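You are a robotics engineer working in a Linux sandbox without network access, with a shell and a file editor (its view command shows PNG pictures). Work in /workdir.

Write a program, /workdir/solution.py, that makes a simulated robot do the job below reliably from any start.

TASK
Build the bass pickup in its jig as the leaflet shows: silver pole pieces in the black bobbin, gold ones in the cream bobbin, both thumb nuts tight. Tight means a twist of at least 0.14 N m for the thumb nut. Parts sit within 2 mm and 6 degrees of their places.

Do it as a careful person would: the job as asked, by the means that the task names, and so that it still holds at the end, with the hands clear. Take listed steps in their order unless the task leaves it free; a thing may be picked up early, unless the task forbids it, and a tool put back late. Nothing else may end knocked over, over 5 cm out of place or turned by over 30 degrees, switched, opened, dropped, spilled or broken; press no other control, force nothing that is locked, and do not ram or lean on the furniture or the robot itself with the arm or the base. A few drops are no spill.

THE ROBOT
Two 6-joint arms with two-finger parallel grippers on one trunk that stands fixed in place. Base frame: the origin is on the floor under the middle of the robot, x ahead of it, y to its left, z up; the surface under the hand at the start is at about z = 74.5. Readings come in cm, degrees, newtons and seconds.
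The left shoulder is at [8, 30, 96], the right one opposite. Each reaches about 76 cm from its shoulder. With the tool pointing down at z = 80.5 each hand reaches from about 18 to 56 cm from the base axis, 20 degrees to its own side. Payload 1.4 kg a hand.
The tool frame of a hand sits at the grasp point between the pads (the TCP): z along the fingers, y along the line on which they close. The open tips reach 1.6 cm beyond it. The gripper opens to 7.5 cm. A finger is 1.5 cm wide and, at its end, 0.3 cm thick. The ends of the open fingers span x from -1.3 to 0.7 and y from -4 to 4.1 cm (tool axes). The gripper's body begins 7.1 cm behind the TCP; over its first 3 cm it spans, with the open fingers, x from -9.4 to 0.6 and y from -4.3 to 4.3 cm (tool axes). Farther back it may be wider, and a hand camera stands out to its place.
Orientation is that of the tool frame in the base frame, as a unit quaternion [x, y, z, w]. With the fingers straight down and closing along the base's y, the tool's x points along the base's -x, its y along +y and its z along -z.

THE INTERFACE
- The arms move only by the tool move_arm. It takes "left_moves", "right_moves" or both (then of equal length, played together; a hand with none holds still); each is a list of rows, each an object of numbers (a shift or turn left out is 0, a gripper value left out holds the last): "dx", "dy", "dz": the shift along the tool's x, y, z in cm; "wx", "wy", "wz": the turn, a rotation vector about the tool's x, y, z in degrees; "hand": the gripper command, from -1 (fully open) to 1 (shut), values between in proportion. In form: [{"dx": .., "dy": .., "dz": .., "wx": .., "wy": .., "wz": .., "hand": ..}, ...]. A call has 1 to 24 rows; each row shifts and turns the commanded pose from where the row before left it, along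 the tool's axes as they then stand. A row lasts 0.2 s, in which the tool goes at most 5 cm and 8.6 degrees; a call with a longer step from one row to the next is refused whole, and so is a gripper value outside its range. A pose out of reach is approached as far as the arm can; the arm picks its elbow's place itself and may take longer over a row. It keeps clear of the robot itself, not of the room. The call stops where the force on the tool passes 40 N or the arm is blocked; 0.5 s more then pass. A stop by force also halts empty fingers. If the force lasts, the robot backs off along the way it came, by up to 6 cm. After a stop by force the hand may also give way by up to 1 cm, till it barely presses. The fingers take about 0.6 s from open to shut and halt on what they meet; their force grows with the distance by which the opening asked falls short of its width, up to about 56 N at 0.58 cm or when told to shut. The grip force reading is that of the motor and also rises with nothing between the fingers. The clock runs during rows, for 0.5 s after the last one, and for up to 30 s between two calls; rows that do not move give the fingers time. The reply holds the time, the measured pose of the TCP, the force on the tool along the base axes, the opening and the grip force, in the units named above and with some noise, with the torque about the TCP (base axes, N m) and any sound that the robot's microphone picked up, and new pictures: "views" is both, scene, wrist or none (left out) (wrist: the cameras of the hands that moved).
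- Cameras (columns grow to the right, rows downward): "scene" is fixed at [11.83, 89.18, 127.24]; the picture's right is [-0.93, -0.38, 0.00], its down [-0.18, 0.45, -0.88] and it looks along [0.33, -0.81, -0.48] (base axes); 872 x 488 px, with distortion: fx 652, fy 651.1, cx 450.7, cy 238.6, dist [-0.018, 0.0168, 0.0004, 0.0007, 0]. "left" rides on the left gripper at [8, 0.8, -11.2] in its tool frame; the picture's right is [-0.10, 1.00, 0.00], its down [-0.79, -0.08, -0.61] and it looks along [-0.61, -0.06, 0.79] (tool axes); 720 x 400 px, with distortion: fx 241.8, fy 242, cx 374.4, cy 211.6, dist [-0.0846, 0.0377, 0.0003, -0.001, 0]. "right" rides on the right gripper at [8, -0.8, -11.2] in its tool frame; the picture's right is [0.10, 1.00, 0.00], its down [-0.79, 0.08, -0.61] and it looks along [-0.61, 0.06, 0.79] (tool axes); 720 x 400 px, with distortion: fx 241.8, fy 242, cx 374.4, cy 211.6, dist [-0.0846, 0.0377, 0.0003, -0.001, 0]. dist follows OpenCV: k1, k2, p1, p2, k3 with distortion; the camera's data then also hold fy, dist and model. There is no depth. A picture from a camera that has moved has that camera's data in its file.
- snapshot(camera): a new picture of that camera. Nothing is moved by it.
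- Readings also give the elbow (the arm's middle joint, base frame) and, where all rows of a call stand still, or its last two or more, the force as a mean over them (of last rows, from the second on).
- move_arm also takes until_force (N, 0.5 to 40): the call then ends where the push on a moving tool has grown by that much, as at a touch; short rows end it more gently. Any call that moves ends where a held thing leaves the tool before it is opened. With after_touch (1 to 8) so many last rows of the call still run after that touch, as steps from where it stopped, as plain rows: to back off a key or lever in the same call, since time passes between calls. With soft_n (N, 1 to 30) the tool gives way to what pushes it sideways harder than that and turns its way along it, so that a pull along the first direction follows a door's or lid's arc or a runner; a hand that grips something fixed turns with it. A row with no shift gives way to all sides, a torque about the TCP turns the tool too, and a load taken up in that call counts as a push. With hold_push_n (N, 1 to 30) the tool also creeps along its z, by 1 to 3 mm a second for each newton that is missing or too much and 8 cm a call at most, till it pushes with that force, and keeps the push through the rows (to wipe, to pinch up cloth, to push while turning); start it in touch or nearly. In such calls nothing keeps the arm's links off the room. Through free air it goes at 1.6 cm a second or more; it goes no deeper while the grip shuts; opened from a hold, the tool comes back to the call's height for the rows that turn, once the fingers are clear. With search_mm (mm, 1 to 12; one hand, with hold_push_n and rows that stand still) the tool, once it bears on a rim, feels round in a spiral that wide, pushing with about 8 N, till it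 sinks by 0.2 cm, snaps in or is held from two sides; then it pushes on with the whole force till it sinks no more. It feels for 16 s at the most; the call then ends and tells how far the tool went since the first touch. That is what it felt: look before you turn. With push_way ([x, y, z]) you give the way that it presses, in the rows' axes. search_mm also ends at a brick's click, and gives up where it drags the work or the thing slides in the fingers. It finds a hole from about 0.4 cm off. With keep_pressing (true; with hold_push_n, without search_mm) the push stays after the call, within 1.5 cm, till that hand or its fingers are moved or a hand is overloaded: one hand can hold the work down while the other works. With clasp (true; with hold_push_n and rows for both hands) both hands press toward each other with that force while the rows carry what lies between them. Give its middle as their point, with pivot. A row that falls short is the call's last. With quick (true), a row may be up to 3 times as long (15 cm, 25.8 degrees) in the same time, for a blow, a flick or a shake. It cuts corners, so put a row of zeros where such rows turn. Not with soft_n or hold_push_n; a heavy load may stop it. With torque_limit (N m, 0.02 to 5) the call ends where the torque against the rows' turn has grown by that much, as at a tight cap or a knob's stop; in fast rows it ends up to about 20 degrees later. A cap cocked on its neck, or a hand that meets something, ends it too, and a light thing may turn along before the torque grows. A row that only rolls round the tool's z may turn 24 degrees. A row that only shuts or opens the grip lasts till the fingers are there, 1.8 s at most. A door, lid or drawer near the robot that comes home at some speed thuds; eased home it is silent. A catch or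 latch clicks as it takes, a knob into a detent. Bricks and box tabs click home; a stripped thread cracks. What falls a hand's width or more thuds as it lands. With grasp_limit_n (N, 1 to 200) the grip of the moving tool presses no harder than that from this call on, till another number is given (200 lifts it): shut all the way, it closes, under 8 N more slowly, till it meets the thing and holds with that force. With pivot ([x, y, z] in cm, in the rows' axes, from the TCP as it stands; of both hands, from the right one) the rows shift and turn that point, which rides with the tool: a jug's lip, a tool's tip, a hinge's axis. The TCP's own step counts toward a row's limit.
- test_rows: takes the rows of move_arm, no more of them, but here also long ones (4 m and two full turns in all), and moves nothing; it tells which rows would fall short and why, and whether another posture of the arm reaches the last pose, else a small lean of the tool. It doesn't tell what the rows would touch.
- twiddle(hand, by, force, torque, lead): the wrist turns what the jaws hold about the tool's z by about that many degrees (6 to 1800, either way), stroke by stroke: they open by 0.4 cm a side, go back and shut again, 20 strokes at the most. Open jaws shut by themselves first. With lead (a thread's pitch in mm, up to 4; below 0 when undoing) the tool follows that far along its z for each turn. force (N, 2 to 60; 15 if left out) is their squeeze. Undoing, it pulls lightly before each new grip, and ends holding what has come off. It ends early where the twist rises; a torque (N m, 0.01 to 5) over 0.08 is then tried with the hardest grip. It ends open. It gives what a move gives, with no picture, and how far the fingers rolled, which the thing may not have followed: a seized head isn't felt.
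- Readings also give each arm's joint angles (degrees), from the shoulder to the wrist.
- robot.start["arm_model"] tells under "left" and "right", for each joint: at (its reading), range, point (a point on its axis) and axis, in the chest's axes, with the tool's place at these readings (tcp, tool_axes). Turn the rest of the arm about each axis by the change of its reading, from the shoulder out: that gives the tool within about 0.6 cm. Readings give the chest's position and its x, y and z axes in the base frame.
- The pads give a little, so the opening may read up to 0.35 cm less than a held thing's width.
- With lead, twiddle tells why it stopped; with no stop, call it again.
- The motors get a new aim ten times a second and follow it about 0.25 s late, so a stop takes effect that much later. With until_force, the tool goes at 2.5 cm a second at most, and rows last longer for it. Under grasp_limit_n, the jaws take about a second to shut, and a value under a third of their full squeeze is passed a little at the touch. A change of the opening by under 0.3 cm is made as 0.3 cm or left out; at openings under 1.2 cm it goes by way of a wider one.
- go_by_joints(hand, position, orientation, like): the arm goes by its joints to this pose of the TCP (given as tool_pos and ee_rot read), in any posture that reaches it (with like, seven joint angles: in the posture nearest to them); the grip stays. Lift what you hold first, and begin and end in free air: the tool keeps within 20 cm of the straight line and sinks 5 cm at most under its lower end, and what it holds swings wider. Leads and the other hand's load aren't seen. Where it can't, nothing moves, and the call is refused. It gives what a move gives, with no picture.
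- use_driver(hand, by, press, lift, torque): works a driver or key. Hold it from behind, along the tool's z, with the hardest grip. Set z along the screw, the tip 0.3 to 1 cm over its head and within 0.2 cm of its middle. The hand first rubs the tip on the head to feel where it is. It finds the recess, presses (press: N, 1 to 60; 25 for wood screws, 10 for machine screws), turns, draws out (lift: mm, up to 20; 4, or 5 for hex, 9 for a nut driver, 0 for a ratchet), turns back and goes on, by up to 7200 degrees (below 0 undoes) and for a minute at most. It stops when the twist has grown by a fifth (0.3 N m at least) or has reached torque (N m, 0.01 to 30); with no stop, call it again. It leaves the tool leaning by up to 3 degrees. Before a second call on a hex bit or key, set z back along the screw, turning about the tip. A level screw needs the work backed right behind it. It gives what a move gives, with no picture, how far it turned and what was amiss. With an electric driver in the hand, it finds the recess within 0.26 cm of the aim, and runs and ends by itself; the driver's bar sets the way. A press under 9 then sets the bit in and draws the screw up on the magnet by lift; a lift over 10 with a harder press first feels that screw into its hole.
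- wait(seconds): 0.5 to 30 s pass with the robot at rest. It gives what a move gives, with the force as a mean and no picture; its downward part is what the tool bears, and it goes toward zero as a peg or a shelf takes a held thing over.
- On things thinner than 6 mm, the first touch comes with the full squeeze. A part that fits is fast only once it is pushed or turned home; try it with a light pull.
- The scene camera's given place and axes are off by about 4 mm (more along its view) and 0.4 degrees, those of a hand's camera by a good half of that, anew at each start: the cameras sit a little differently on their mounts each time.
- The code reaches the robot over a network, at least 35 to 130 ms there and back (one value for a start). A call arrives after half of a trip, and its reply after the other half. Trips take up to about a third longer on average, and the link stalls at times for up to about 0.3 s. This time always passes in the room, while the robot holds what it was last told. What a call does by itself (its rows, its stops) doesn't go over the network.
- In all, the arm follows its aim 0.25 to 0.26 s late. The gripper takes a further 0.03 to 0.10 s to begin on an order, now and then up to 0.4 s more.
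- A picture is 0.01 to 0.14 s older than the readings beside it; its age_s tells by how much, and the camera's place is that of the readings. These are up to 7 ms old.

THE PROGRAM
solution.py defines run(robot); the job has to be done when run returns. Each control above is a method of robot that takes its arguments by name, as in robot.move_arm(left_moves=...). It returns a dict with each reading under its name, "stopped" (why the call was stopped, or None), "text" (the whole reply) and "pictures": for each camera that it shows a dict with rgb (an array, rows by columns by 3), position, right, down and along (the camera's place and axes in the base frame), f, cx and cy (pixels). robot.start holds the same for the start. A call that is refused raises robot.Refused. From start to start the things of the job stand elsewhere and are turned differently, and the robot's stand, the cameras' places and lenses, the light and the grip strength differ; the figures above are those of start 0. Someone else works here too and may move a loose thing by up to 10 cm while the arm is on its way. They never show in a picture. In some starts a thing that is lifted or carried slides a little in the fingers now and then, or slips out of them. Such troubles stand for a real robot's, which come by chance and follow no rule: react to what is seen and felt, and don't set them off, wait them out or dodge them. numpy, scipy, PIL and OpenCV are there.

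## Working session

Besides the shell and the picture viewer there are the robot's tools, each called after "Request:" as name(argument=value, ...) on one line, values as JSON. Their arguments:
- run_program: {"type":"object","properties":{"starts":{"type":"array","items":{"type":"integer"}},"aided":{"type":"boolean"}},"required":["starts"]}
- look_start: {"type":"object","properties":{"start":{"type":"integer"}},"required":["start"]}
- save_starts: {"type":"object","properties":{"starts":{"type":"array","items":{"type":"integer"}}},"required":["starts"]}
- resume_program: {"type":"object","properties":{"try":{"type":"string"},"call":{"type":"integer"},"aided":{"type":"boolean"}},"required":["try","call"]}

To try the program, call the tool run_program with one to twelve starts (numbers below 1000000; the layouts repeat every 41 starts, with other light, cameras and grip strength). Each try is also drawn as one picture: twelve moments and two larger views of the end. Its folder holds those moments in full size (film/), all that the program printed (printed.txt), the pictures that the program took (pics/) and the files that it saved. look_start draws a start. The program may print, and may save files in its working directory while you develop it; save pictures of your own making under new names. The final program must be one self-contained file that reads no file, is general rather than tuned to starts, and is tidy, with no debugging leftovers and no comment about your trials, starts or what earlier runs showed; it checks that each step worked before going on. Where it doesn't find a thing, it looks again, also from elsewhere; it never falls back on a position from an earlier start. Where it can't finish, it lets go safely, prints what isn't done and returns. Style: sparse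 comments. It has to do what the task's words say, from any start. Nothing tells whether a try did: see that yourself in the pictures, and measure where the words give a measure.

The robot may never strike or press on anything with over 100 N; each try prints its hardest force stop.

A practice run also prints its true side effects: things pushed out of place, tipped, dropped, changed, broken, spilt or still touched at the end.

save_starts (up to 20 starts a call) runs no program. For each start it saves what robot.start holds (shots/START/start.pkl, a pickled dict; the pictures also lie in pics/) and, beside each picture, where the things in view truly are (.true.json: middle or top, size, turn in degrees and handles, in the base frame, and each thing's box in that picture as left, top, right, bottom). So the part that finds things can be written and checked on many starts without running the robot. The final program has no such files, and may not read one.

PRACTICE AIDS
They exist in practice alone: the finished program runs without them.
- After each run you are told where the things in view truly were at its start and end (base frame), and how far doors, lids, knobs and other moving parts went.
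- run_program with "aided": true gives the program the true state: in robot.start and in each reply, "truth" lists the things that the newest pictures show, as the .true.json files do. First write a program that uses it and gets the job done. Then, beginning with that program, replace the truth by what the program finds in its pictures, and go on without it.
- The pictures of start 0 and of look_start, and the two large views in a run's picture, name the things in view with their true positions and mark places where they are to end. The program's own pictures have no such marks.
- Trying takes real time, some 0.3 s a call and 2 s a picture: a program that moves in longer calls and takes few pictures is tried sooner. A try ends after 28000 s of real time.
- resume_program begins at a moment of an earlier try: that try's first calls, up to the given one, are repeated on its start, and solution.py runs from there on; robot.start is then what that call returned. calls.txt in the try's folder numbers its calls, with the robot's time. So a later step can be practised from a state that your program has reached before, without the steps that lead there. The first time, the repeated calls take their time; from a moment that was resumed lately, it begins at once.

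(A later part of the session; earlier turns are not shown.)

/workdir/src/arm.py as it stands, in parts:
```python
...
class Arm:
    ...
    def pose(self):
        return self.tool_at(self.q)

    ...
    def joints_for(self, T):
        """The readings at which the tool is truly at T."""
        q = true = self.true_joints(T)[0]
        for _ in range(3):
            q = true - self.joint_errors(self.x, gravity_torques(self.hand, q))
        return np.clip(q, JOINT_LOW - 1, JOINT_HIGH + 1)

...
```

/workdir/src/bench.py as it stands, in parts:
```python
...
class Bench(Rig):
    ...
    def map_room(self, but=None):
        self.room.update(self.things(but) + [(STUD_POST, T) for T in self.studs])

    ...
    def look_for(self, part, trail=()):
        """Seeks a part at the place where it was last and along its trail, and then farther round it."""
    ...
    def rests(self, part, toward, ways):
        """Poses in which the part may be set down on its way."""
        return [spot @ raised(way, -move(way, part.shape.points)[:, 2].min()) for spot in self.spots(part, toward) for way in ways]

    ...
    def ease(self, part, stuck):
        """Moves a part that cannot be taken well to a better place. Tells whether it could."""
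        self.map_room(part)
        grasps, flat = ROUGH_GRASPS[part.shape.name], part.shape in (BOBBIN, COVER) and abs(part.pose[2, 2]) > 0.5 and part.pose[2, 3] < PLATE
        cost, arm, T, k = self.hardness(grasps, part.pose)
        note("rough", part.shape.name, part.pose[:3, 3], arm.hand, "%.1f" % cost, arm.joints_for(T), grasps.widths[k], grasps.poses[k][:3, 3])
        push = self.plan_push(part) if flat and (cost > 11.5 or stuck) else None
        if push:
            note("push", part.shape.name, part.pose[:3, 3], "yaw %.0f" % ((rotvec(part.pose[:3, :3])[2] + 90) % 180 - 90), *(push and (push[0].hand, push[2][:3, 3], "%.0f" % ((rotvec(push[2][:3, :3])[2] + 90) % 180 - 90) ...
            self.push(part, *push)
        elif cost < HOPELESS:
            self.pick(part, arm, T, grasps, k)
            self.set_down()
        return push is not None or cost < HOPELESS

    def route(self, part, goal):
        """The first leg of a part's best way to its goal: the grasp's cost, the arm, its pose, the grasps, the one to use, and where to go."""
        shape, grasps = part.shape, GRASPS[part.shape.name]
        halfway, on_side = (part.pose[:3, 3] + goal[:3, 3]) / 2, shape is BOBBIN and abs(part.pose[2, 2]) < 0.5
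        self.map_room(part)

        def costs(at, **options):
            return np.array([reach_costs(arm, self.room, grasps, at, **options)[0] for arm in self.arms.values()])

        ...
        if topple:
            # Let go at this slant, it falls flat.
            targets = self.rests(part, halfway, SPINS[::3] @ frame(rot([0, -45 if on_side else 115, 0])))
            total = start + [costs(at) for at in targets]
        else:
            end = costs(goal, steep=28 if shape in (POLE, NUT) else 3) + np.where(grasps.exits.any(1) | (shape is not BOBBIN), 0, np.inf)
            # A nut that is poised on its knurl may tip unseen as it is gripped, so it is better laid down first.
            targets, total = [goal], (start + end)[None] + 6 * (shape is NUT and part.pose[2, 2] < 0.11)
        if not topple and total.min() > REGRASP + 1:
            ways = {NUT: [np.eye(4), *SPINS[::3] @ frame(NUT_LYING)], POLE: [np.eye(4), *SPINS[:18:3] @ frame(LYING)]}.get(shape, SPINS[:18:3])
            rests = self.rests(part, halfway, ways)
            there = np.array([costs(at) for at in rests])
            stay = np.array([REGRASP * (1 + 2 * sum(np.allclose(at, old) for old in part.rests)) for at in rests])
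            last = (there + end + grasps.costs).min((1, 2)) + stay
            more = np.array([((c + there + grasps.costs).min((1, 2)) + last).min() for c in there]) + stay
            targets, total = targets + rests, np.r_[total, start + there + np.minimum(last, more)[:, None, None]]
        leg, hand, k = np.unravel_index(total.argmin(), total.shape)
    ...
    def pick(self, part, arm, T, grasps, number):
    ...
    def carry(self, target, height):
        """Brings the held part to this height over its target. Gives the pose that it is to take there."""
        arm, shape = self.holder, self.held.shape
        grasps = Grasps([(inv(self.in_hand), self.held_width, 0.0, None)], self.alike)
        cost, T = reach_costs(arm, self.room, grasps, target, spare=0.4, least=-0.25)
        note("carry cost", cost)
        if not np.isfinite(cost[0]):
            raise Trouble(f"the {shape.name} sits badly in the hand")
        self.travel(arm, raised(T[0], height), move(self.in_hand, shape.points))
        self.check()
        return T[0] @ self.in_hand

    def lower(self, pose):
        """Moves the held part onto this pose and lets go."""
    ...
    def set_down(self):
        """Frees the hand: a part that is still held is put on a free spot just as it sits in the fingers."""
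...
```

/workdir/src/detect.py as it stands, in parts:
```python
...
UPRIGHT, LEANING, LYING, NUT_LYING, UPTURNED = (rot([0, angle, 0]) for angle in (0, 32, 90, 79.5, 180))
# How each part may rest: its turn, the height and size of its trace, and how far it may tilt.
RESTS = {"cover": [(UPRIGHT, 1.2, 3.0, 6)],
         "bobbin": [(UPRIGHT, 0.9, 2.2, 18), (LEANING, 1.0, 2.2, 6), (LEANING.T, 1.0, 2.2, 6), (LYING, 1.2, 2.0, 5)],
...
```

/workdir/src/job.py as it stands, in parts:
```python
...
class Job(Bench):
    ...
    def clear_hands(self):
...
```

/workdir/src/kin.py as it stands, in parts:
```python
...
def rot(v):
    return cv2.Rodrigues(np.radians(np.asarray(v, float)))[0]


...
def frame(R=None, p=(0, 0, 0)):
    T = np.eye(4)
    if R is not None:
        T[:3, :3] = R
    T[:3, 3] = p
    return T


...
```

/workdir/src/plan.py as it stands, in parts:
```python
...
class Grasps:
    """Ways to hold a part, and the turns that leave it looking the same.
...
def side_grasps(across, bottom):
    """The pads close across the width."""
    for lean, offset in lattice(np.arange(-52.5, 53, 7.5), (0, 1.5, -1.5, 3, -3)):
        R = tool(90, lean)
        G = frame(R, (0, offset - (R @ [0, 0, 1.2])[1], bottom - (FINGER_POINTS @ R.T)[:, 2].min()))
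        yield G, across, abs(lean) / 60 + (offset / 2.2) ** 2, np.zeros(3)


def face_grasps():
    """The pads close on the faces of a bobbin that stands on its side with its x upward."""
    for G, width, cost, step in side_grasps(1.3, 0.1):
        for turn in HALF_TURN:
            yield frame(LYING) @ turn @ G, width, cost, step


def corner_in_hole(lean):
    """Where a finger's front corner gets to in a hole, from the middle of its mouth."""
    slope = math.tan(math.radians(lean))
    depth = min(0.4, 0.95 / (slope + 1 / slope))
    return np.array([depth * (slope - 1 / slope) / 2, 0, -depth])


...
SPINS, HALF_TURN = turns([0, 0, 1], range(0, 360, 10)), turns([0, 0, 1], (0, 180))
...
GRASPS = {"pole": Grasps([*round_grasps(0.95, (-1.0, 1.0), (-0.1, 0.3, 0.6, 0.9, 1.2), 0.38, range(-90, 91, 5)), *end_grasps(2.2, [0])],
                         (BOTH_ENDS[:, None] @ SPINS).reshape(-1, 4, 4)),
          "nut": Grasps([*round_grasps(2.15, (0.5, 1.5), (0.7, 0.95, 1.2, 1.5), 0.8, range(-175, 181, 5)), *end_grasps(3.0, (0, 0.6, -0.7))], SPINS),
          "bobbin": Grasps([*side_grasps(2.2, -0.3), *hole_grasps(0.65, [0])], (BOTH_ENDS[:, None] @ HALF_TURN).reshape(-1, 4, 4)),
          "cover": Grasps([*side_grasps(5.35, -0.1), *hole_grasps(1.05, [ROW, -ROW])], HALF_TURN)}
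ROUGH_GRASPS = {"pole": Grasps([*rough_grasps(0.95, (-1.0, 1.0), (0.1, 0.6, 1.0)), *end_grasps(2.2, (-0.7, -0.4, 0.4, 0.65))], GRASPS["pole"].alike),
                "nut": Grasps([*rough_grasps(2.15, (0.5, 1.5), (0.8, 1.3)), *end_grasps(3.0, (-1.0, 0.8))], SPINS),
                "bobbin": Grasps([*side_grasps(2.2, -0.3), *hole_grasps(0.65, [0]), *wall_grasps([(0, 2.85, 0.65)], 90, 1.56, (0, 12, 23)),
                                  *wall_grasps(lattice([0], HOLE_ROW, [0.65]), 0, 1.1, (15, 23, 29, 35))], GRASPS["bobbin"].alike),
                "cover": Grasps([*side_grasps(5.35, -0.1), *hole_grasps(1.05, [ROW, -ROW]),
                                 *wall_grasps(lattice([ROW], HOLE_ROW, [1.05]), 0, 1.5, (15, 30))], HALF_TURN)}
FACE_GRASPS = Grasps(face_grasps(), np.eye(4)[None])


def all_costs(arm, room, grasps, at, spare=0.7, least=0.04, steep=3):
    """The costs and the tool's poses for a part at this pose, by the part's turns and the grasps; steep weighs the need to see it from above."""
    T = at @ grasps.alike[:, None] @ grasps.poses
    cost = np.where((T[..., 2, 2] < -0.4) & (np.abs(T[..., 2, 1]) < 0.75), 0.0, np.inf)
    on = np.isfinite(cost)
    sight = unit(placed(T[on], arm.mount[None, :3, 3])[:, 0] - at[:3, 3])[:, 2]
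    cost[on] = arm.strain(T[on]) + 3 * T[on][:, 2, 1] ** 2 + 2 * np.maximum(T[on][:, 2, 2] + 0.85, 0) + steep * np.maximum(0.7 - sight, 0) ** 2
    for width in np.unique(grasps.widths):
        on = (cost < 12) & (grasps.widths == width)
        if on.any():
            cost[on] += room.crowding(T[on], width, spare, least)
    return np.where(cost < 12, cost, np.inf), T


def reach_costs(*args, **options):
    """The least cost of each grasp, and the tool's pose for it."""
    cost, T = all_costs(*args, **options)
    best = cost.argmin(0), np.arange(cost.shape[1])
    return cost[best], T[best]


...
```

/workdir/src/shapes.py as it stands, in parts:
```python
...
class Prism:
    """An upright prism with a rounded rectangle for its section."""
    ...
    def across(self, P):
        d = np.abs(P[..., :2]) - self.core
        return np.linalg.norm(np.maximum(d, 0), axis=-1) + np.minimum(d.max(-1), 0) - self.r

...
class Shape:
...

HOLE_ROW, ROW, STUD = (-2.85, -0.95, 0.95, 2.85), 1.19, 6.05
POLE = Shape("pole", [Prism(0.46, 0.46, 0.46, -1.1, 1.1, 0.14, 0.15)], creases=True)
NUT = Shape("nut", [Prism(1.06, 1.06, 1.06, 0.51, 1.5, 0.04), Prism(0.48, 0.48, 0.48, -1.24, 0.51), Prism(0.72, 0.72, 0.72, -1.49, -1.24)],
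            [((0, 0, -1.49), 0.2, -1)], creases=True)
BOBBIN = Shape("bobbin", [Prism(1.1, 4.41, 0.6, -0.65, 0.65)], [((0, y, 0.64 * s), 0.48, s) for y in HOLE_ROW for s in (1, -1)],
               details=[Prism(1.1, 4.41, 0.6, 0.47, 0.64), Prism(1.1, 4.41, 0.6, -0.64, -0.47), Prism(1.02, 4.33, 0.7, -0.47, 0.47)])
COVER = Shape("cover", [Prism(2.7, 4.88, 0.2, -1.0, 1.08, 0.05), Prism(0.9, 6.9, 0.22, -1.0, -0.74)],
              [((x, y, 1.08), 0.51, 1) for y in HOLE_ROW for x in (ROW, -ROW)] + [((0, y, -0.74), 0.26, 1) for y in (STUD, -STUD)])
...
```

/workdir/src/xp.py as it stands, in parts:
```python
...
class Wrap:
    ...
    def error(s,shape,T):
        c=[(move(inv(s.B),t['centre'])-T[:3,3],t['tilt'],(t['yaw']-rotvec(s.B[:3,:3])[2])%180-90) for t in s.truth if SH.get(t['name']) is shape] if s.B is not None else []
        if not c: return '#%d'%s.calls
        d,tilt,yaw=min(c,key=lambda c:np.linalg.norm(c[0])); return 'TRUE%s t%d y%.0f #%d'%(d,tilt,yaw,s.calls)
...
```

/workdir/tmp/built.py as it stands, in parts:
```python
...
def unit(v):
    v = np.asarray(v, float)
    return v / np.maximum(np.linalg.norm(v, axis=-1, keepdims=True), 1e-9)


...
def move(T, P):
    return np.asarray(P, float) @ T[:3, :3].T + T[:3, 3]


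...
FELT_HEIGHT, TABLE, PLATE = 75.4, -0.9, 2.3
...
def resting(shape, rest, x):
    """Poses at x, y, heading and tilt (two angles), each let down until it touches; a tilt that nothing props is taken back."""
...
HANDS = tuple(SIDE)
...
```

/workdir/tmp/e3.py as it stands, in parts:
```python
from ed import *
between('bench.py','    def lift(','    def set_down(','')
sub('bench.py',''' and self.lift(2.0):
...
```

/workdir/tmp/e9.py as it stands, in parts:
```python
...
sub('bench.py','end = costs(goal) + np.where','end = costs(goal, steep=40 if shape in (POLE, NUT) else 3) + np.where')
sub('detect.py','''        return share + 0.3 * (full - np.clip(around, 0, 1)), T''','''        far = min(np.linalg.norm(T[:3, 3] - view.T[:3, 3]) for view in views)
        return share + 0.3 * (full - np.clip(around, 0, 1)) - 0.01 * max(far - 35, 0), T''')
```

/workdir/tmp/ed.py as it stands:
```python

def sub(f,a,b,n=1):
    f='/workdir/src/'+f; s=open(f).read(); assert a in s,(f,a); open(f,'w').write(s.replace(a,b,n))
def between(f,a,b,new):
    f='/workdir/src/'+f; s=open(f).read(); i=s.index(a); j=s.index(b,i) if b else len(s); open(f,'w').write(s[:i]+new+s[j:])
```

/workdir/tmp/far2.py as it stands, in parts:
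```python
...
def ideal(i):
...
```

View /workdir/tmp/m.png

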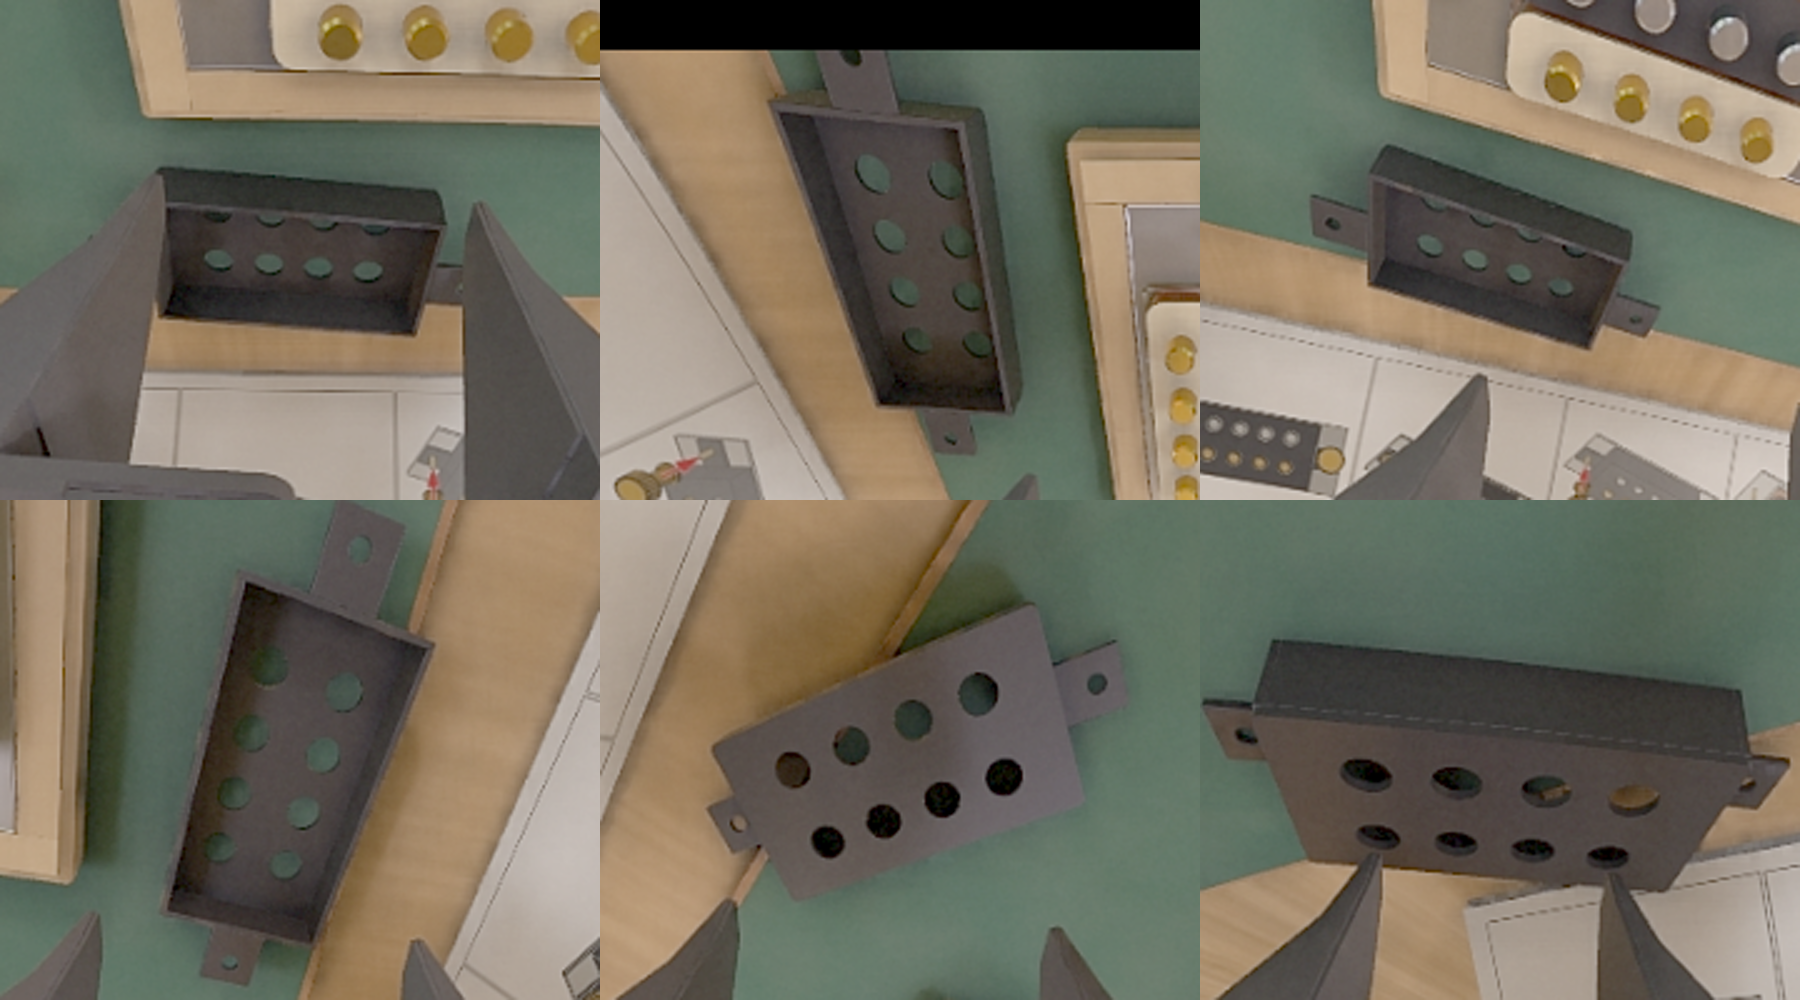

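```bash
cd /workdir/tmp; cat > e1.py <<'E'
from ed import *
sub('shapes.py','''HOLE_ROW, ROW, STUD =''','''class Lid(Shape):
    """A shape that is open below, so that the holes in its top show from the inside too."""

    def edges(self, eye):
        body = self.solids[0]
        if eye[2] > body.z0:
            return super().edges(eye)
        E = np.concatenate([rim for rim, _ in self.holes if rim[0, 0, 2] > 0])
        E[:, 0, 2] = ceiling = body.z1 - 0.1
        mouth = E[:, 0] + (eye - E[:, 0]) * (body.z0 - ceiling) / (eye[2] - ceiling)
        return np.r_[super().edges(eye), E[body.across(mouth) < -0.3]]


HOLE_ROW, ROW, STUD =''')
between('shapes.py','COVER = Shape(','STUD_POST','''COVER = Lid("cover", [Prism(2.7, 4.88, 0.2, -1.0, 1.08, 0.05), Prism(0.9, 6.9, 0.22, -1.0, -0.74)],
            [((x, y, 1.08), 0.51, 1) for y in HOLE_ROW for x in (ROW, -ROW)]
            + [((0, y, 0.13 * side - 0.87), 0.26, side) for y in (STUD, -STUD) for side in (1, -1)])
''')
sub('detect.py','"cover": [(UPRIGHT, 1.2, 3.0, 6)],','"cover": [(UPRIGHT, 1.2, 3.0, 6), (UPTURNED, 1.2, 3.0, 6), (LYING, 2.5, 2.5, 0)],')
between('plan.py','def face_grasps','def corner_in_hole','''def turned_grasps(R, across, bottom):
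    """Side grasps from another side of the part, to which R turns its top."""
    for G, width, cost, step in side_grasps(across, bottom):
        for turn in HALF_TURN:
            yield frame(R) @ turn @ G, width, cost, step


''')
sub('plan.py','FACE_GRASPS = Grasps(face_grasps(), np.eye(4)[None])','''FACE_GRASPS = {name: Grasps(turned_grasps(LYING, *sizes), SPINS[:1]) for name, *sizes in (("bobbin", 1.3, 0.1), ("cover", 2.08, 1.3))}
UNDER_GRASPS = Grasps(turned_grasps(UPTURNED, 5.35, -0.2), HALF_TURN)''')
sub('plan.py','least=0.04, steep=3):','least=0.04, steep=3, flattest=0.4):')
sub('plan.py','(T[..., 2, 2] < -0.4)','(T[..., 2, 2] < -flattest)')
between('bench.py','    def route(self','        if not topple and total.min()','''    def righting(self, part):
        """For a part that lies the wrong way up, its grasps and the slants from which it falls the right way when let go."""
        shape, up = part.shape, part.pose[2, 2]
        if shape in (BOBBIN, COVER) and abs(up) < 0.5:
            part.pose = max(part.pose @ GRASPS[shape.name].alike, key=lambda T: T[2, 0] + 0.1 * unit(T[:3, 3]) @ T[:3, 2])
            return FACE_GRASPS[shape.name], SPINS[::3] @ frame(rot([0, -45, 0]))
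        if shape is COVER and up < 0:
            return UNDER_GRASPS, SPINS[::3] @ frame(rot([58, 0, 0]))
        if shape is NUT and up < -0.5:
            return GRASPS["nut"], SPINS[::3] @ frame(rot([0, 115, 0]))
        return GRASPS[shape.name], []

    def route(self, part, goal):
        """The first leg of a part's best way to its goal: the grasp's cost, the arm, its pose, the grasps, the one to use, and where to go."""
        shape, halfway, (grasps, slants) = part.shape, (part.pose[:3, 3] + goal[:3, 3]) / 2, self.righting(part)
        self.map_room(part)

        def costs(at, **options):
            return np.array([reach_costs(arm, self.room, grasps, at, **options)[0] for arm in self.arms.values()])

        start = costs(part.pose) + grasps.costs + [[0.3 * (hand not in self.busy)] for hand in HANDS]
        start += self.chance.random(start.shape) * min(part.failures, 3)
        topple = len(slants) > 0
        if topple:
            targets = self.rests(part, halfway, slants)
            total = start + [costs(at, flattest=0.15) for at in targets]
        else:
            end = costs(goal, steep=28 if shape in (POLE, NUT) else 3) + np.where(grasps.exits.any(1) | (shape is not BOBBIN), 0, np.inf)
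            # A nut that is poised on its knurl may tip unseen as it is gripped, so it is better laid down first.
            targets, total = [goal], (start + end)[None] + 6 * (shape is NUT and part.pose[2, 2] < 0.11)
''')
sub('bench.py','spare=0.4, least=-0.25)','spare=0.4, least=-0.25, flattest=0.05)')
sub('bench.py','''        grasps, flat = ROUGH_GRASPS[part.shape.name], part.shape in (BOBBIN, COVER) and abs(part.pose[2, 2]) > 0.5 and part.pose[2, 3] < PLATE
''','''        grasps, slants = self.righting(part)
        grasps = grasps if len(slants) and part.shape is not NUT else ROUGH_GRASPS[part.shape.name]
        flat = part.shape in (BOBBIN, COVER) and not len(slants) and part.pose[2, 3] < PLATE
''')
E
python e1.py; cat far2.py | head -40; ls ../runs/071_start*/s00.state
```

```text
import sys; sys.path.insert(0,'/workdir/src'); sys.path.insert(0,'/workdir/tmp')
from xp import *
import bench,json,glob
Arm.sync=lambda s:None
Arm.look=lambda s,p=None:None
import rig
class Fake:
    def __init__(s,i): s.start=pickle.load(open(f'/workdir/shots/{i}/start.pkl','rb'))
def items(i): return list({(t['name'],tuple(t['centre'])):t for f in glob.glob(f'/workdir/shots/{i}/pics/*.true.json') for t in json.load(open(f))['things']}.values())
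def ideal(i):
    it=items(i)
    b=[t for t in it if t['name'] in('pickup baseplate','pickup kit board')]
    B=true_board([dict(b[0],name='pickup kit board')]) if b else find_board(View(Fake(i).start['pictures']['scene'])); j=Job(Fake(i),B)
    for t in it:
        if t['name'] not in SH: continue
        sh=SH[t['name']]; c=move(inv(B),t['centre']); yaw=t['yaw']-rotvec(B[:3,:3])[2]
        if sh in (BOBBIN,COVER):
            T=frame(rot([0,0,yaw+90]),c)
            if t['tilt']>80: T=T@frame(rot([0,90,0]))
            elif t['tilt']>2:
                Ts=[frame(rot([0,0,a])@rot([t['tilt'],0,0])@rot([0,0,-a])@T[:3,:3],c) for a in range(0,360,3)]
                def pen(T): P=move(T,np.r_[sh.points,sh.skin[:,:3]]); return np.maximum(support(P[:,0],P[:,1])-P[:,2],0).max()
                T=min(Ts,key=pen)
        else: T=frame(rot([0,0,yaw])@rot([0,t['tilt'],0]),c)
        p=next((p for p in j.parts if p.shape is sh and p.pose is None),None)
        if p: p.pose=T; p.sharp=True
    return j
GOAL={'bobbin':(.8,.4,3.9),'cover':(0,0,4.1),'nut':(0,STUD,4.5),'pole':(ROW,2.85,3.9)}
if __name__=='__main__':
  for i in range(41):
    j=ideal(i); n=sum(p.pose is not None for p in j.parts)
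    if n<13: print(i,'known',n)
    for p in j.parts:
        if p.pose is None: continue
        b=move(j.board,p.pose[:3,3]); v=min((b[:2]-(6,s*30) for s in (1,-1)),key=np.linalg.norm); r=np.linalg.norm(v)
        j.map_room(p); g=GRASPS[p.shape.name]
        c=min((reach_costs(a,j.room,g,p.pose)[0]+g.costs).min() for a in j.arms.values())
        if c>5:
            ax=(j.board@p.pose)[:2,1]; a=np.degrees(np.arccos(abs(unit(ax)@unit(v))))
            print(i,'jig %.0f'%j.board[0,3],p.shape.name,p.pose[:3,3].round(1),'base',b[:2].round(1),'r %.1f'%r,'axis-radial %.0f'%a,'tilt %.0f'%np.degrees(np.arccos(p.pose[2,2])),'cost %.1f'%c,flush=True)
../runs/071_start230/s00.state
../runs/071_start233/s00.state
../runs/071_start235/s00.state
../runs/071_start236/s00.state
../runs/071_start237/s00.state
../runs/071_start238/s00.state
../runs/071_start239/s00.state
../runs/071_start240/s00.state
../runs/071_start250/s00.state
../runs/071_start252/s00.state
../runs/071_start258/s00.state
../runs/071_start260/s00.state
```

```bash
cd /workdir/tmp; cat > up1.py <<'E'
from far2 import *
import time
rng=np.random.default_rng(1)
for i in (36,0,2,4):
    j=ideal(i); p=j.parts[0]
    for q in j.parts[1:]:
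        if q.shape is not NUT: q.pose=None
    for k in range(8):
        while True:
            x=np.array([[rng.uniform(-22,12),rng.uniform(-30,30),rng.uniform(0,360),0,0]]) if (i,k)!=(36,0) else np.array([[10.2,-4.5,0,0,0]])
            T=resting(COVER,UPTURNED if k<6 else LYING,x)[0]
            if T[2,3]<(1.2 if k<6 else 2.8): break
        p.pose=T; t=time.time()
        c,arm,G,g,n,tg=j.route(p,frame(None,(0,0,4.1)))
        print('   L',i,'base',move(j.board,T[:3,3])[:2],'q',arm.joints_for(G).round(),'->',arm.joints_for(reach_costs(arm,j.room,g,tg,flattest=.15)[1][n]).round(),'%.1fs'%(time.time()-t))
E
python up1.py
```

```text
route cover [10.2  -4.5   1.08] right cost 6.5 direct inf start 3.5 to [-28.43  13.29   5.48] [0.73 0.42 0.53] G [ 96. -96.  47.] [ 0.    3.95 -3.91]
   L 36 base [ 56.73 -41.89] q [ -35.   56.   87.   23.   52. -106.] -> [ 62.  34. 118.  -4. -66. -58.] 0.2s
route cover [ 10.25 -11.29   1.08] right cost 7.5 direct inf start 5.3 to [-22.77   1.98   5.48] [ 0.85 -0.    0.53] G [-96.  96.  47.] [ 0.   -3.95 -1.29]
   L 36 base [ 51.97 -46.73] q [-33.  37. 117. -16.  38.  37.] -> [ 60.  54. 100.  60. -65.  53.] 0.2s
route cover [-21.06  15.21   0.18] right cost 7.5 direct inf start 5.3 to [-22.77   1.98   5.48] [ 0.85 -0.    0.53] G [-96.  96.  47.] [ 0.   -3.95 -1.29]
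   L 36 base [48.56 -5.85] q [ 19.  37. 123. -27.  31.  27.] -> [ 60.  54. 100.  60. -65.  53.] 0.2s
route cover [-15.08 -14.26   1.08] right cost 8.0 direct inf start 5.8 to [-22.77   1.98   5.48] [ 0.85 -0.    0.53] G [-96.  96.  47.] [ 0.   -3.95 -1.29]
   L 36 base [ 31.95 -30.92] q [ 31.  10. 162. -11. -50. -67.] -> [ 60.  54. 100.  60. -65.  53.] 0.2s
route cover [-12.47  -0.89   1.08] right cost 8.2 direct inf start 6.0 to [-22.77   1.98   5.48] [ 0.85 -0.    0.53] G [-96.  96.  47.] [ 0.   -3.95 -1.29]
   L 36 base [ 43.26 -23.31] q [ -5.  22. 151. -38.  33.  30.] -> [ 60.  54. 100.  60. -65.  53.] 0.2s
route cover [10.7  13.49  1.08] left cost inf direct inf start inf to [-28.43  13.29   5.48] [ 0.   -0.85  0.53] G [ 96. -96.  47.] [ 0.    0.95 -3.91]
   L 36 base [ 69.8  -29.53] q [-53.  88.  20.  87.  47. -55.] -> [ -22.   88.   20.   87.  -60. -116.] 0.2s
route cover [-12.59 -20.36   2.7 ] right cost 1.8 direct inf start 0.0 to [-28.43  13.29   1.72] [0.61 0.35 0.71] G [69. 69. 69.] [2.9 0.  0. ]
   L 36 base [ 29.4 -37. ] q [-10.  13. 130.  35.  -0.  44.] -> [ 56.  46.  96.  19. -42.  25.] 0.3s
route cover [-20.65   1.72   1.8 ] right cost 1.8 direct 2.5 start 0.0 to [-28.43  13.29   1.72] [0.   0.71 0.71] G [-69.  69. -69.] [2.9 0.  0. ]
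   L 36 base [ 39.31 -15.68] q [24. 38. 94. 47. -0.  6.] -> [ 27.  31. 133. -30.  12. -77.] 0.3s
route cover [-19.88   8.48   0.18] left cost inf direct inf start inf to [ -7.5  -44.     5.48] [ 0.   -0.85  0.53] G [ 96. -96.  47.] [ 0.    0.95 -3.91]
   L 0 base [29.62 18.48] q [ -2.  59.  90.  77. -30.  26.] -> [-52.  78.  42.  -8. -35. -15.] 0.2s
route cover [-16.97  19.18   1.08] left cost inf direct inf start inf to [ -7.5  -44.     5.48] [ 0.   -0.85  0.53] G [ 96. -96.  47.] [ 0.    0.95 -3.91]
   L 0 base [32.53 29.18] q [-10.  69.  64.  87.  11.  -8.] -> [-52.  78.  42.  -8. -35. -15.] 0.2s
route cover [  4.76 -18.5    1.08] right cost 7.5 direct inf start 5.3 to [ -7.5  -44.     5.48] [0.42 0.73 0.53] G [-96.  96.  47.] [ 0.   -3.95 -1.29]
   L 0 base [54.26 -8.5 ] q [ 26.  37. 121. -33.  -6.  -4.] -> [-40.  50. 108.  46.  68. -64.] 0.2s
route cover [-15.49 -25.11   1.08] left cost inf direct inf start inf to [ -7.5  -44.     5.48] [ 0.   -0.85  0.53] G [ 96. -96.  47.] [ 0.    0.95 -3.91]
   L 0 base [ 34.01 -15.11] q [-40.  88.  20.  87. -51.  71.] -> [-52.  78.  42.  -8. -35. -15.] 0.1s
route cover [ 7.28 22.59  1.08] left cost inf direct inf start inf to [ -7.5  -44.     5.48] [ 0.   -0.85  0.53] G [ 96. -96.  47.] [ 0.    0.95 -3.91]
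   L 0 base [56.78 32.59] q [-16.  72.  51.  63.  52. -80.] -> [-52.  78.  42.  -8. -35. -15.] 0.2s
route cover [-12.68 -29.57   1.08] right cost 6.6 direct inf start 4.4 to [ -7.5  -44.     5.48] [0.42 0.73 0.53] G [-96.  96.  47.] [ 0.   -3.95 -1.29]
   L 0 base [ 36.82 -19.57] q [ 45.  23. 138.   8. -52. -78.] -> [-40.  50. 108.  46.  68. -64.] 0.2s
route cover [ 2.48 20.13  2.7 ] left cost 2.0 direct inf start 0.2 to [-21.5   36.     1.72] [-0.35  0.61  0.71] G [-73.  64. -64.] [ 2.97 -0.16  0.  ]
   L 0 base [51.98 30.13] q [ 1. 51. 67. 53.  1. 11.] -> [  9.  33. 121.  37.  45.  23.] 0.2s
route cover [-14.68   8.36   2.7 ] left cost 1.8 direct inf start 0.0 to [-21.5    4.     1.72] [-0.61 -0.35  0.71] G [69. 69. 69.] [2.9 0.  0. ]
   L 0 base [34.82 18.36] q [-17.  26. 112.  41.  -0.  37.] -> [-20.  50.  90.  72. -33. -50.] 0.2s
route cover [ 10.76 -20.97   1.08] left cost inf direct inf start inf to [-12.5  -46.     5.48] [ 0.   -0.85  0.53] G [ 96. -96.  47.] [ 0.    0.95 -3.91]
   L 2 base [ 65.26 -20.97] q [-50.  88.  20.  87.  35. -33.] -> [-58.  89.  20.   3. -30. -12.] 0.2s
route cover [-21.17  10.41   0.18] left cost 6.5 direct inf start 2.0 to [-24.5   -8.     5.48] [ 0.   -0.85  0.53] G [ 96. -96.  47.] [ 0.    2.45 -3.91]
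   L 2 base [33.33 10.41] q [-63.  61.  82.  72.  42. -43.] -> [-39.  31. 142. -54. -47. -23.] 0.2s
route cover [ 6.11 23.13  1.08] left cost 7.5 direct inf start 5.3 to [-24.5   38.     5.48] [ 0.42 -0.73  0.53] G [-96.  96.  47.] [ 0.   -3.95 -1.29]
   L 2 base [60.61 23.13] q [  1.  42. 108. -20. -26. -22.] -> [ 62.  53. 112.  70. -53.  30.] 0.2s
route cover [-13.65  16.11   1.08] left cost 7.8 direct inf start 5.6 to [-24.5   22.     5.48] [ 0.   -0.85  0.53] G [-96.  96.  47.] [ 0.   -3.95 -1.29]
   L 2 base [40.85 16.11] q [-27.  21. 159. -53.  10.   8.] -> [ 27.  49. 119.  62. -57.  34.] 0.2s
route cover [  6.26 -26.24   1.08] right cost 6.6 direct inf start 4.4 to [-24.5  -14.     5.48] [0.   0.85 0.53] G [ 96.  96. -47.] [-0.    3.95 -1.29]
   L 2 base [ 60.76 -26.24] q [ -4.  42. 110. -22.  24.  20.] -> [-10.  41. 134.  31.  68. -63.] 0.2s
route cover [-16.41  -7.49   1.08] left cost 6.7 direct inf start 4.4 to [-24.5   10.     5.48] [ 0.   -0.85  0.53] G [-96.  96.  47.] [ 0.   -3.95 -1.29]
   L 2 base [38.09 -7.49] q [-66.  58.  70.  51.  53.  91.] -> [  1.  36. 142.   3. -70.  88.] 0.2s
route cover [  1.51 -19.29   2.7 ] right cost 2.5 direct inf start 0.4 to [-12.5  -46.     1.72] [0.61 0.35 0.71] G [-78.  52. -52.] [ 3.03 -0.46  0.  ]
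   L 2 base [ 56.01 -19.29] q [10. 50. 68. 43. 15. 40.] -> [-43.  27. 139. -28.  31. -38.] 0.2s
route cover [-21.8  -14.25   1.8 ] right cost 1.8 direct inf start 0.0 to [-12.5  -46.     1.72] [ 0.71 -0.    0.71] G [-69.  69. -69.] [2.9 0.  0. ]
   L 2 base [ 32.7  -14.25] q [ 34.  28. 111.  40.   0.  27.] -> [-43.  27. 139. -24.  29. -57.] 0.2s
route cover [-18.4    7.99   1.08] left cost 6.2 direct 6.2 start 3.2 to [-27.5   -9.     5.48] [-0.42 -0.73  0.53] G [ 96. -96.  47.] [ 0.    3.95 -3.91]
   L 4 base [41.1  12.99] q [-56.  51.  98.  46.  51. -70.] -> [ -26.   45.   94.   51.  -69. -102.] 0.2s
route cover [-10.38   2.62   1.08] left cost 6.6 direct 7.1 start 4.4 to [-27.5   21.     5.48] [ 0.   -0.85  0.53] G [-96.  96.  47.] [ 0.   -3.95 -1.29]
   L 4 base [49.12  7.62] q [-31.  32. 132. -38.   9.   7.] -> [ 32.  54. 107.  73. -53.  29.] 0.2s
route cover [ 11.87 -15.41   1.08] left cost inf direct inf start inf to [-17.5  -45.     5.48] [ 0.   -0.85  0.53] G [ 96. -96.  47.] [ 0.    0.95 -3.91]
   L 4 base [ 71.37 -10.41] q [ -40.   90.   20.   25.   33. -116.] -> [-55.  89.  20.   3. -32. -14.] 0.2s
route cover [-19.51 -14.53   0.18] left cost 7.5 direct 8.0 start 5.3 to [-27.5   21.     5.48] [ 0.   -0.85  0.53] G [ 96.  96. -47.] [-0.    3.95 -1.29]
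   L 4 base [39.99 -9.53] q [-64.  49.  91.  12.  48.  58.] -> [ 32.  54. 107.  73. -53.  29.] 0.2s
route cover [  1.73 -22.28   1.08] left cost inf direct inf start inf to [-17.5  -45.     5.48] [ 0.   -0.85  0.53] G [ 96. -96.  47.] [ 0.    0.95 -3.91]
   L 4 base [ 61.23 -17.28] q [-54.  87.  20.  84.  52. -75.] -> [-55.  89.  20.   3. -32. -14.] 0.1s
route cover [-9.59 -3.1   1.08] right cost 7.6 direct 7.6 start 5.4 to [-17.5  -45.     5.48] [ 0.   -0.85  0.53] G [-96.  96.  47.] [ 0.   -3.95 -1.29]
   L 4 base [49.91  1.9 ] q [ 34.  39. 116. -30.   7.   5.] -> [ 16.  58.  92.  66. -64.  51.] 0.2s
route cover [-18.27 -17.81   2.64] right cost 1.8 direct inf start 0.0 to [-17.5  -45.     1.72] [0.35 0.61 0.71] G [-69.  69. -69.] [2.9 0.  0. ]
   L 4 base [ 41.23 -12.81] q [ 25.  43.  83.  53.  -0. -12.] -> [-36.  47.  93.  45.  45.   9.] 0.3s
route cover [-11.32 -11.22   2.7 ] right cost 2.4 direct inf start 0.6 to [-17.5  -45.     1.72] [-0.   -0.71  0.71] G [69. 69. 69.] [2.9 0.  0. ]
   L 4 base [48.18 -6.22] q [ 24.  55.  60.  63.   0. -87.] -> [  5.  46.  94.  44. -45.  -8.] 0.3s
```

```bash
cd /workdir/tmp; cat > e2.py <<'E'
from ed import *
sub('plan.py','np.arange(-52.5, 53, 7.5)','np.arange(-37.5, 53, 7.5)')
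sub('bench.py','SPINS[::3] @ frame(rot([58, 0, 0]))','SPINS[::2] @ frame(rot([63, 0, 0]))')
E
python e2.py; python up1.py | grep -A1 -v "\(2.7 \|1.8 \|2.64\)\] .* cost\|^   L" | cut -c1-170 | head -48
cat >> ../src/xp.py <<'E'

def leg(j,part,goal):
    for _ in range(5):
        try:
            if j.held: j.set_down()
            for _ in range(2):
                if not part.sharp: j.look_for(part)
            cost,*grasp,target=j.route(part,goal)
            if cost>9 and j.ease(part,False): continue
            j.pick(part,*grasp); j.lower(j.carry(target,1.5)); return
        except Trouble as t: print('leg trouble',t); part.failures+=1
def upset(j,part,slants):
    """puts a part down the wrong way, then rights it"""
    goal=frame(None,(0,0,4.1)); j.righting=lambda p:(GRASPS[p.shape.name],slants)
    leg(j,part,goal); del j.righting
    for k in range(3):
        for _ in range(2):
            if not part.sharp: j.look_for(part)
        print('>>> now',part.shape.name,part.pose[:3,3],part.pose[:3,2],j.robot.error(part.shape,part.pose))
        if not len(j.righting(part)[1]): break
        leg(j,part,goal)
def flips(j):
    for part,R in ((j.parts[0],rot([117,0,0])),(j.parts[3],rot([0,180,0]))):
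        try: upset(j,part,SPINS[::2]@frame(R))
        except Exception: traceback.print_exc(file=sys.stdout)
    j.clear_hands(); sys.stdout=j.robot.out
E
cd ..; ./go 'flips(begin(robot))'
```

```text
route cover [10.2  -4.5   1.08] right cost 5.1 direct inf start 3.9 to [-28.43  13.29   5.7 ] [0.88 0.15 0.45] G [ 96.  96. -47.] [-0.    2.45 -1.29]
   L 36 base [ 56.73 -41.89] q [-27.  51.  85.  20.  49.  62.] -> [ 62.  62.  76.  56. -64.  73.] 0.2s
route cover [ 10.25 -11.29   1.08] right cost 5.1 direct inf start 3.9 to [-28.43  13.29   5.7 ] [0.88 0.15 0.45] G [-96.  96.  47.] [ 0.   -2.45 -1.29]
   L 36 base [ 51.97 -46.73] q [-32.  38. 115. -16.  37.  35.] -> [ 62.  62.  76.  56. -64.  73.] 0.2s
route cover [-21.06  15.21   0.18] right cost 5.1 direct inf start 3.9 to [-28.43  13.29   5.7 ] [0.88 0.15 0.45] G [-96.  96.  47.] [ 0.   -2.45 -1.29]
   L 36 base [48.56 -5.85] q [ 20.  38. 120. -26.  30.  26.] -> [ 62.  62.  76.  56. -64.  73.] 0.2s
route cover [-15.08 -14.26   1.08] left cost 4.5 direct inf start 3.3 to [-28.43  13.29   5.7 ] [0.3  0.84 0.45] G [ 96.  96. -47.] [-0.    2.45 -1.29]
   L 36 base [ 31.95 -30.92] q [-72.  64.  63.   1.  21.  17.] -> [-65.  59.  83.  37.  65. -90.] 0.2s
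route cover [-12.47  -0.89   1.08] right cost 5.7 direct inf start 4.4 to [-28.43  13.29   5.7 ] [0.88 0.15 0.45] G [-96.  96.  47.] [ 0.   -2.45 -1.29]
   L 36 base [ 43.26 -23.31] q [ -3.  23. 148. -38.  31.  28.] -> [ 62.  62.  76.  56. -64.  73.] 0.2s
route cover [10.7  13.49  1.08] left cost inf direct inf start inf to [-28.43  13.29   5.7 ] [ 0.   -0.89  0.45] G [ 106. -106.   36.] [ 0.    0.73 -1.43]
   L 36 base [ 69.8  -29.53] q [-52.  86.  20.  87.  35. -63.] -> [ -22.   91.   20.   87.  -65. -116.] 0.2s
--
route cover [-19.88   8.48   0.18] left cost inf direct inf start inf to [ -7.5 -44.    5.7] [ 0.   -0.89  0.45] G [ 106. -106.   36.] [ 0.    0.73 -1.43]
   L 0 base [29.62 18.48] q [ -5.  49. 102.  58. -24.  35.] -> [-52.  82.  40. -22. -37.  -8.] 0.2s
route cover [-16.97  19.18   1.08] left cost inf direct inf start 1.2 to [ -7.5 -44.    5.7] [ 0.   -0.89  0.45] G [ 106. -106.   36.] [ 0.    0.73 -1.43]
   L 0 base [32.53 29.18] q [-10.  58.  82.  76.   9. -12.] -> [-52.  82.  40. -22. -37.  -8.] 0.2s
route cover [  4.76 -18.5    1.08] right cost 5.1 direct 7.0 start 3.9 to [ -7.5 -44.    5.7] [0.57 0.68 0.45] G [-96.  96.  47.] [ 0.   -2.45 -1.29]
   L 0 base [54.26 -8.5 ] q [ 26.  39. 117. -30.  -5.  -4.] -> [-38.  39. 128.   7.  65. -94.] 0.2s
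route cover [-15.49 -25.11   1.08] left cost inf direct inf start inf to [ -7.5 -44.    5.7] [ 0.   -0.89  0.45] G [ 106. -106.   36.] [ 0.    0.73 -1.43]
   L 0 base [ 34.01 -15.11] q [-43.  86.  20.  81. -37.  78.] -> [-52.  82.  40. -22. -37.  -8.] 0.2s
route cover [ 7.28 22.59  1.08] left cost inf direct inf start 1.7 to [ -7.5 -44.    5.7] [ 0.   -0.89  0.45] G [ 106. -106.   36.] [ 0.    0.73 -1.43]
   L 0 base [56.78 32.59] q [-13.  68.  57.  56.  38. -86.] -> [-52.  82.  40. -22. -37.  -8.] 0.2s
route cover [-12.68 -29.57   1.08] right cost 4.2 direct 6.1 start 3.0 to [ -7.5 -44.    5.7] [0.57 0.68 0.45] G [ 96.  96. -47.] [-0.    2.45 -1.29]
   L 0 base [ 36.82 -19.57] q [ 42.  23. 138.   4. -51. -73.] -> [-38.  39. 128.   7.  65. -94.] 0.2s
--
route cover [ 10.76 -20.97   1.08] left cost inf direct inf start inf to [-12.5 -46.    5.7] [ 0.   -0.89  0.45] G [ 106. -106.   36.] [ 0.    0.73 -1.43]
   L 2 base [ 65.26 -20.97] q [-49.  87.  20.  87.  27. -41.] -> [-59.  92.  20. -11. -31.  -6.] 0.2s
route cover [-21.17  10.41   0.18] right cost 5.1 direct 6.0 start 3.9 to [-12.5 -46.    5.7] [0.57 0.68 0.45] G [ 96.  96. -47.] [-0.    2.45 -1.29]
   L 2 base [33.33 10.41] q [ 54.  36. 128. -38.   5.   4.] -> [-52.  56.  92.  56.  62. -63.] 0.2s
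route cover [ 6.11 23.13  1.08] left cost 5.1 direct inf start 3.9 to [-24.5  12.    5.7] [-0.3  -0.84  0.45] G [-96.  96.  47.] [ 0.   -2.45 -1.29]
   L 2 base [60.61 23.13] q [  0.  44. 104. -19. -25. -21.] -> [  0.  48. 114.  54. -58.  50.] 0.2s
route cover [-13.65  16.11   1.08] left cost 5.2 direct 9.1 start 4.0 to [-24.5   8.    5.7] [-0.3  -0.84  0.45] G [-96.  96.  47.] [ 0.   -2.45 -1.29]
   L 2 base [40.85 16.11] q [-26.  22. 155. -51.  10.   7.] -> [ -7.  45. 117.  42. -62.  63.] 0.2s
route cover [  6.26 -26.24   1.08] right cost 4.2 direct 5.1 start 3.0 to [-12.5 -46.    5.7] [0.57 0.68 0.45] G [ 96.  96. -47.] [-0.    2.45 -1.29]
   L 2 base [ 60.76 -26.24] q [ -3.  44. 106. -20.  23.  19.] -> [-52.  56.  92.  56.  62. -63.] 0.2s
route cover [-16.41  -7.49   1.08] left cost 4.2 direct 5.8 start 3.0 to [-24.5  10.    5.7] [-0.3  -0.84  0.45] G [-96.  96.  47.] [ 0.   -2.45 -1.29]
   L 2 base [38.09 -7.49] q [-65.  57.  71.  48.  53.  88.] -> [ -4.  46. 115.  48. -60.  56.] 0.2s
--
route cover [-18.4    7.99   1.08] left cost 4.2 direct 4.2 start 3.0 to [-27.5   7.    5.7] [ 0.   -0.89  0.45] G [-96.  96.  47.] [ 0.   -2.45 -1.29]
   L 4 base [41.1  12.99] q [-45.  40. 106.  36.  53.  94.] -> [  3.  37. 136.  12. -65.  84.] 0.2s
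route cover [-10.38   2.62   1.08] left cost 4.2 direct 4.9 start 3.0 to [-27.5   7.    5.7] [ 0.   -0.89  0.45] G [-96.  96.  47.] [ 0.   -2.45 -1.29]
   L 4 base [49.12  7.62] q [-30.  34. 128. -36.   9.   7.] -> [  3.  37. 136.  12. -65.  84.] 0.2s
route cover [ 11.87 -15.41   1.08] left cost inf direct inf start inf to [-17.5 -45.    5.7] [ 0.   -0.89  0.45] G [ 106. -106.   36.] [ 0.    0.73 -1.43]
   L 4 base [ 71.37 -10.41] q [ -39.   87.   20.   42.   24. -116.] -> [-56.  92.  20. -11. -34.  -7.] 0.2s
route cover [-19.51 -14.53   0.18] left cost 5.1 direct 5.4 start 3.9 to [-27.5   7.    5.7] [ 0.   -0.89  0.45] G [ 96.  96. -47.] [-0.    2.45 -1.29]
   L 4 base [39.99 -9.53] q [-63.  50.  90.  11.  47.  56.] -> [  3.  37. 136.  12. -65.  84.] 0.2s
route cover [  1.73 -22.28   1.08] left cost inf direct inf start inf to [-17.5 -45.    5.7] [ 0.   -0.89  0.45] G [ 106. -106.   36.] [ 0.    0.73 -1.43]
```

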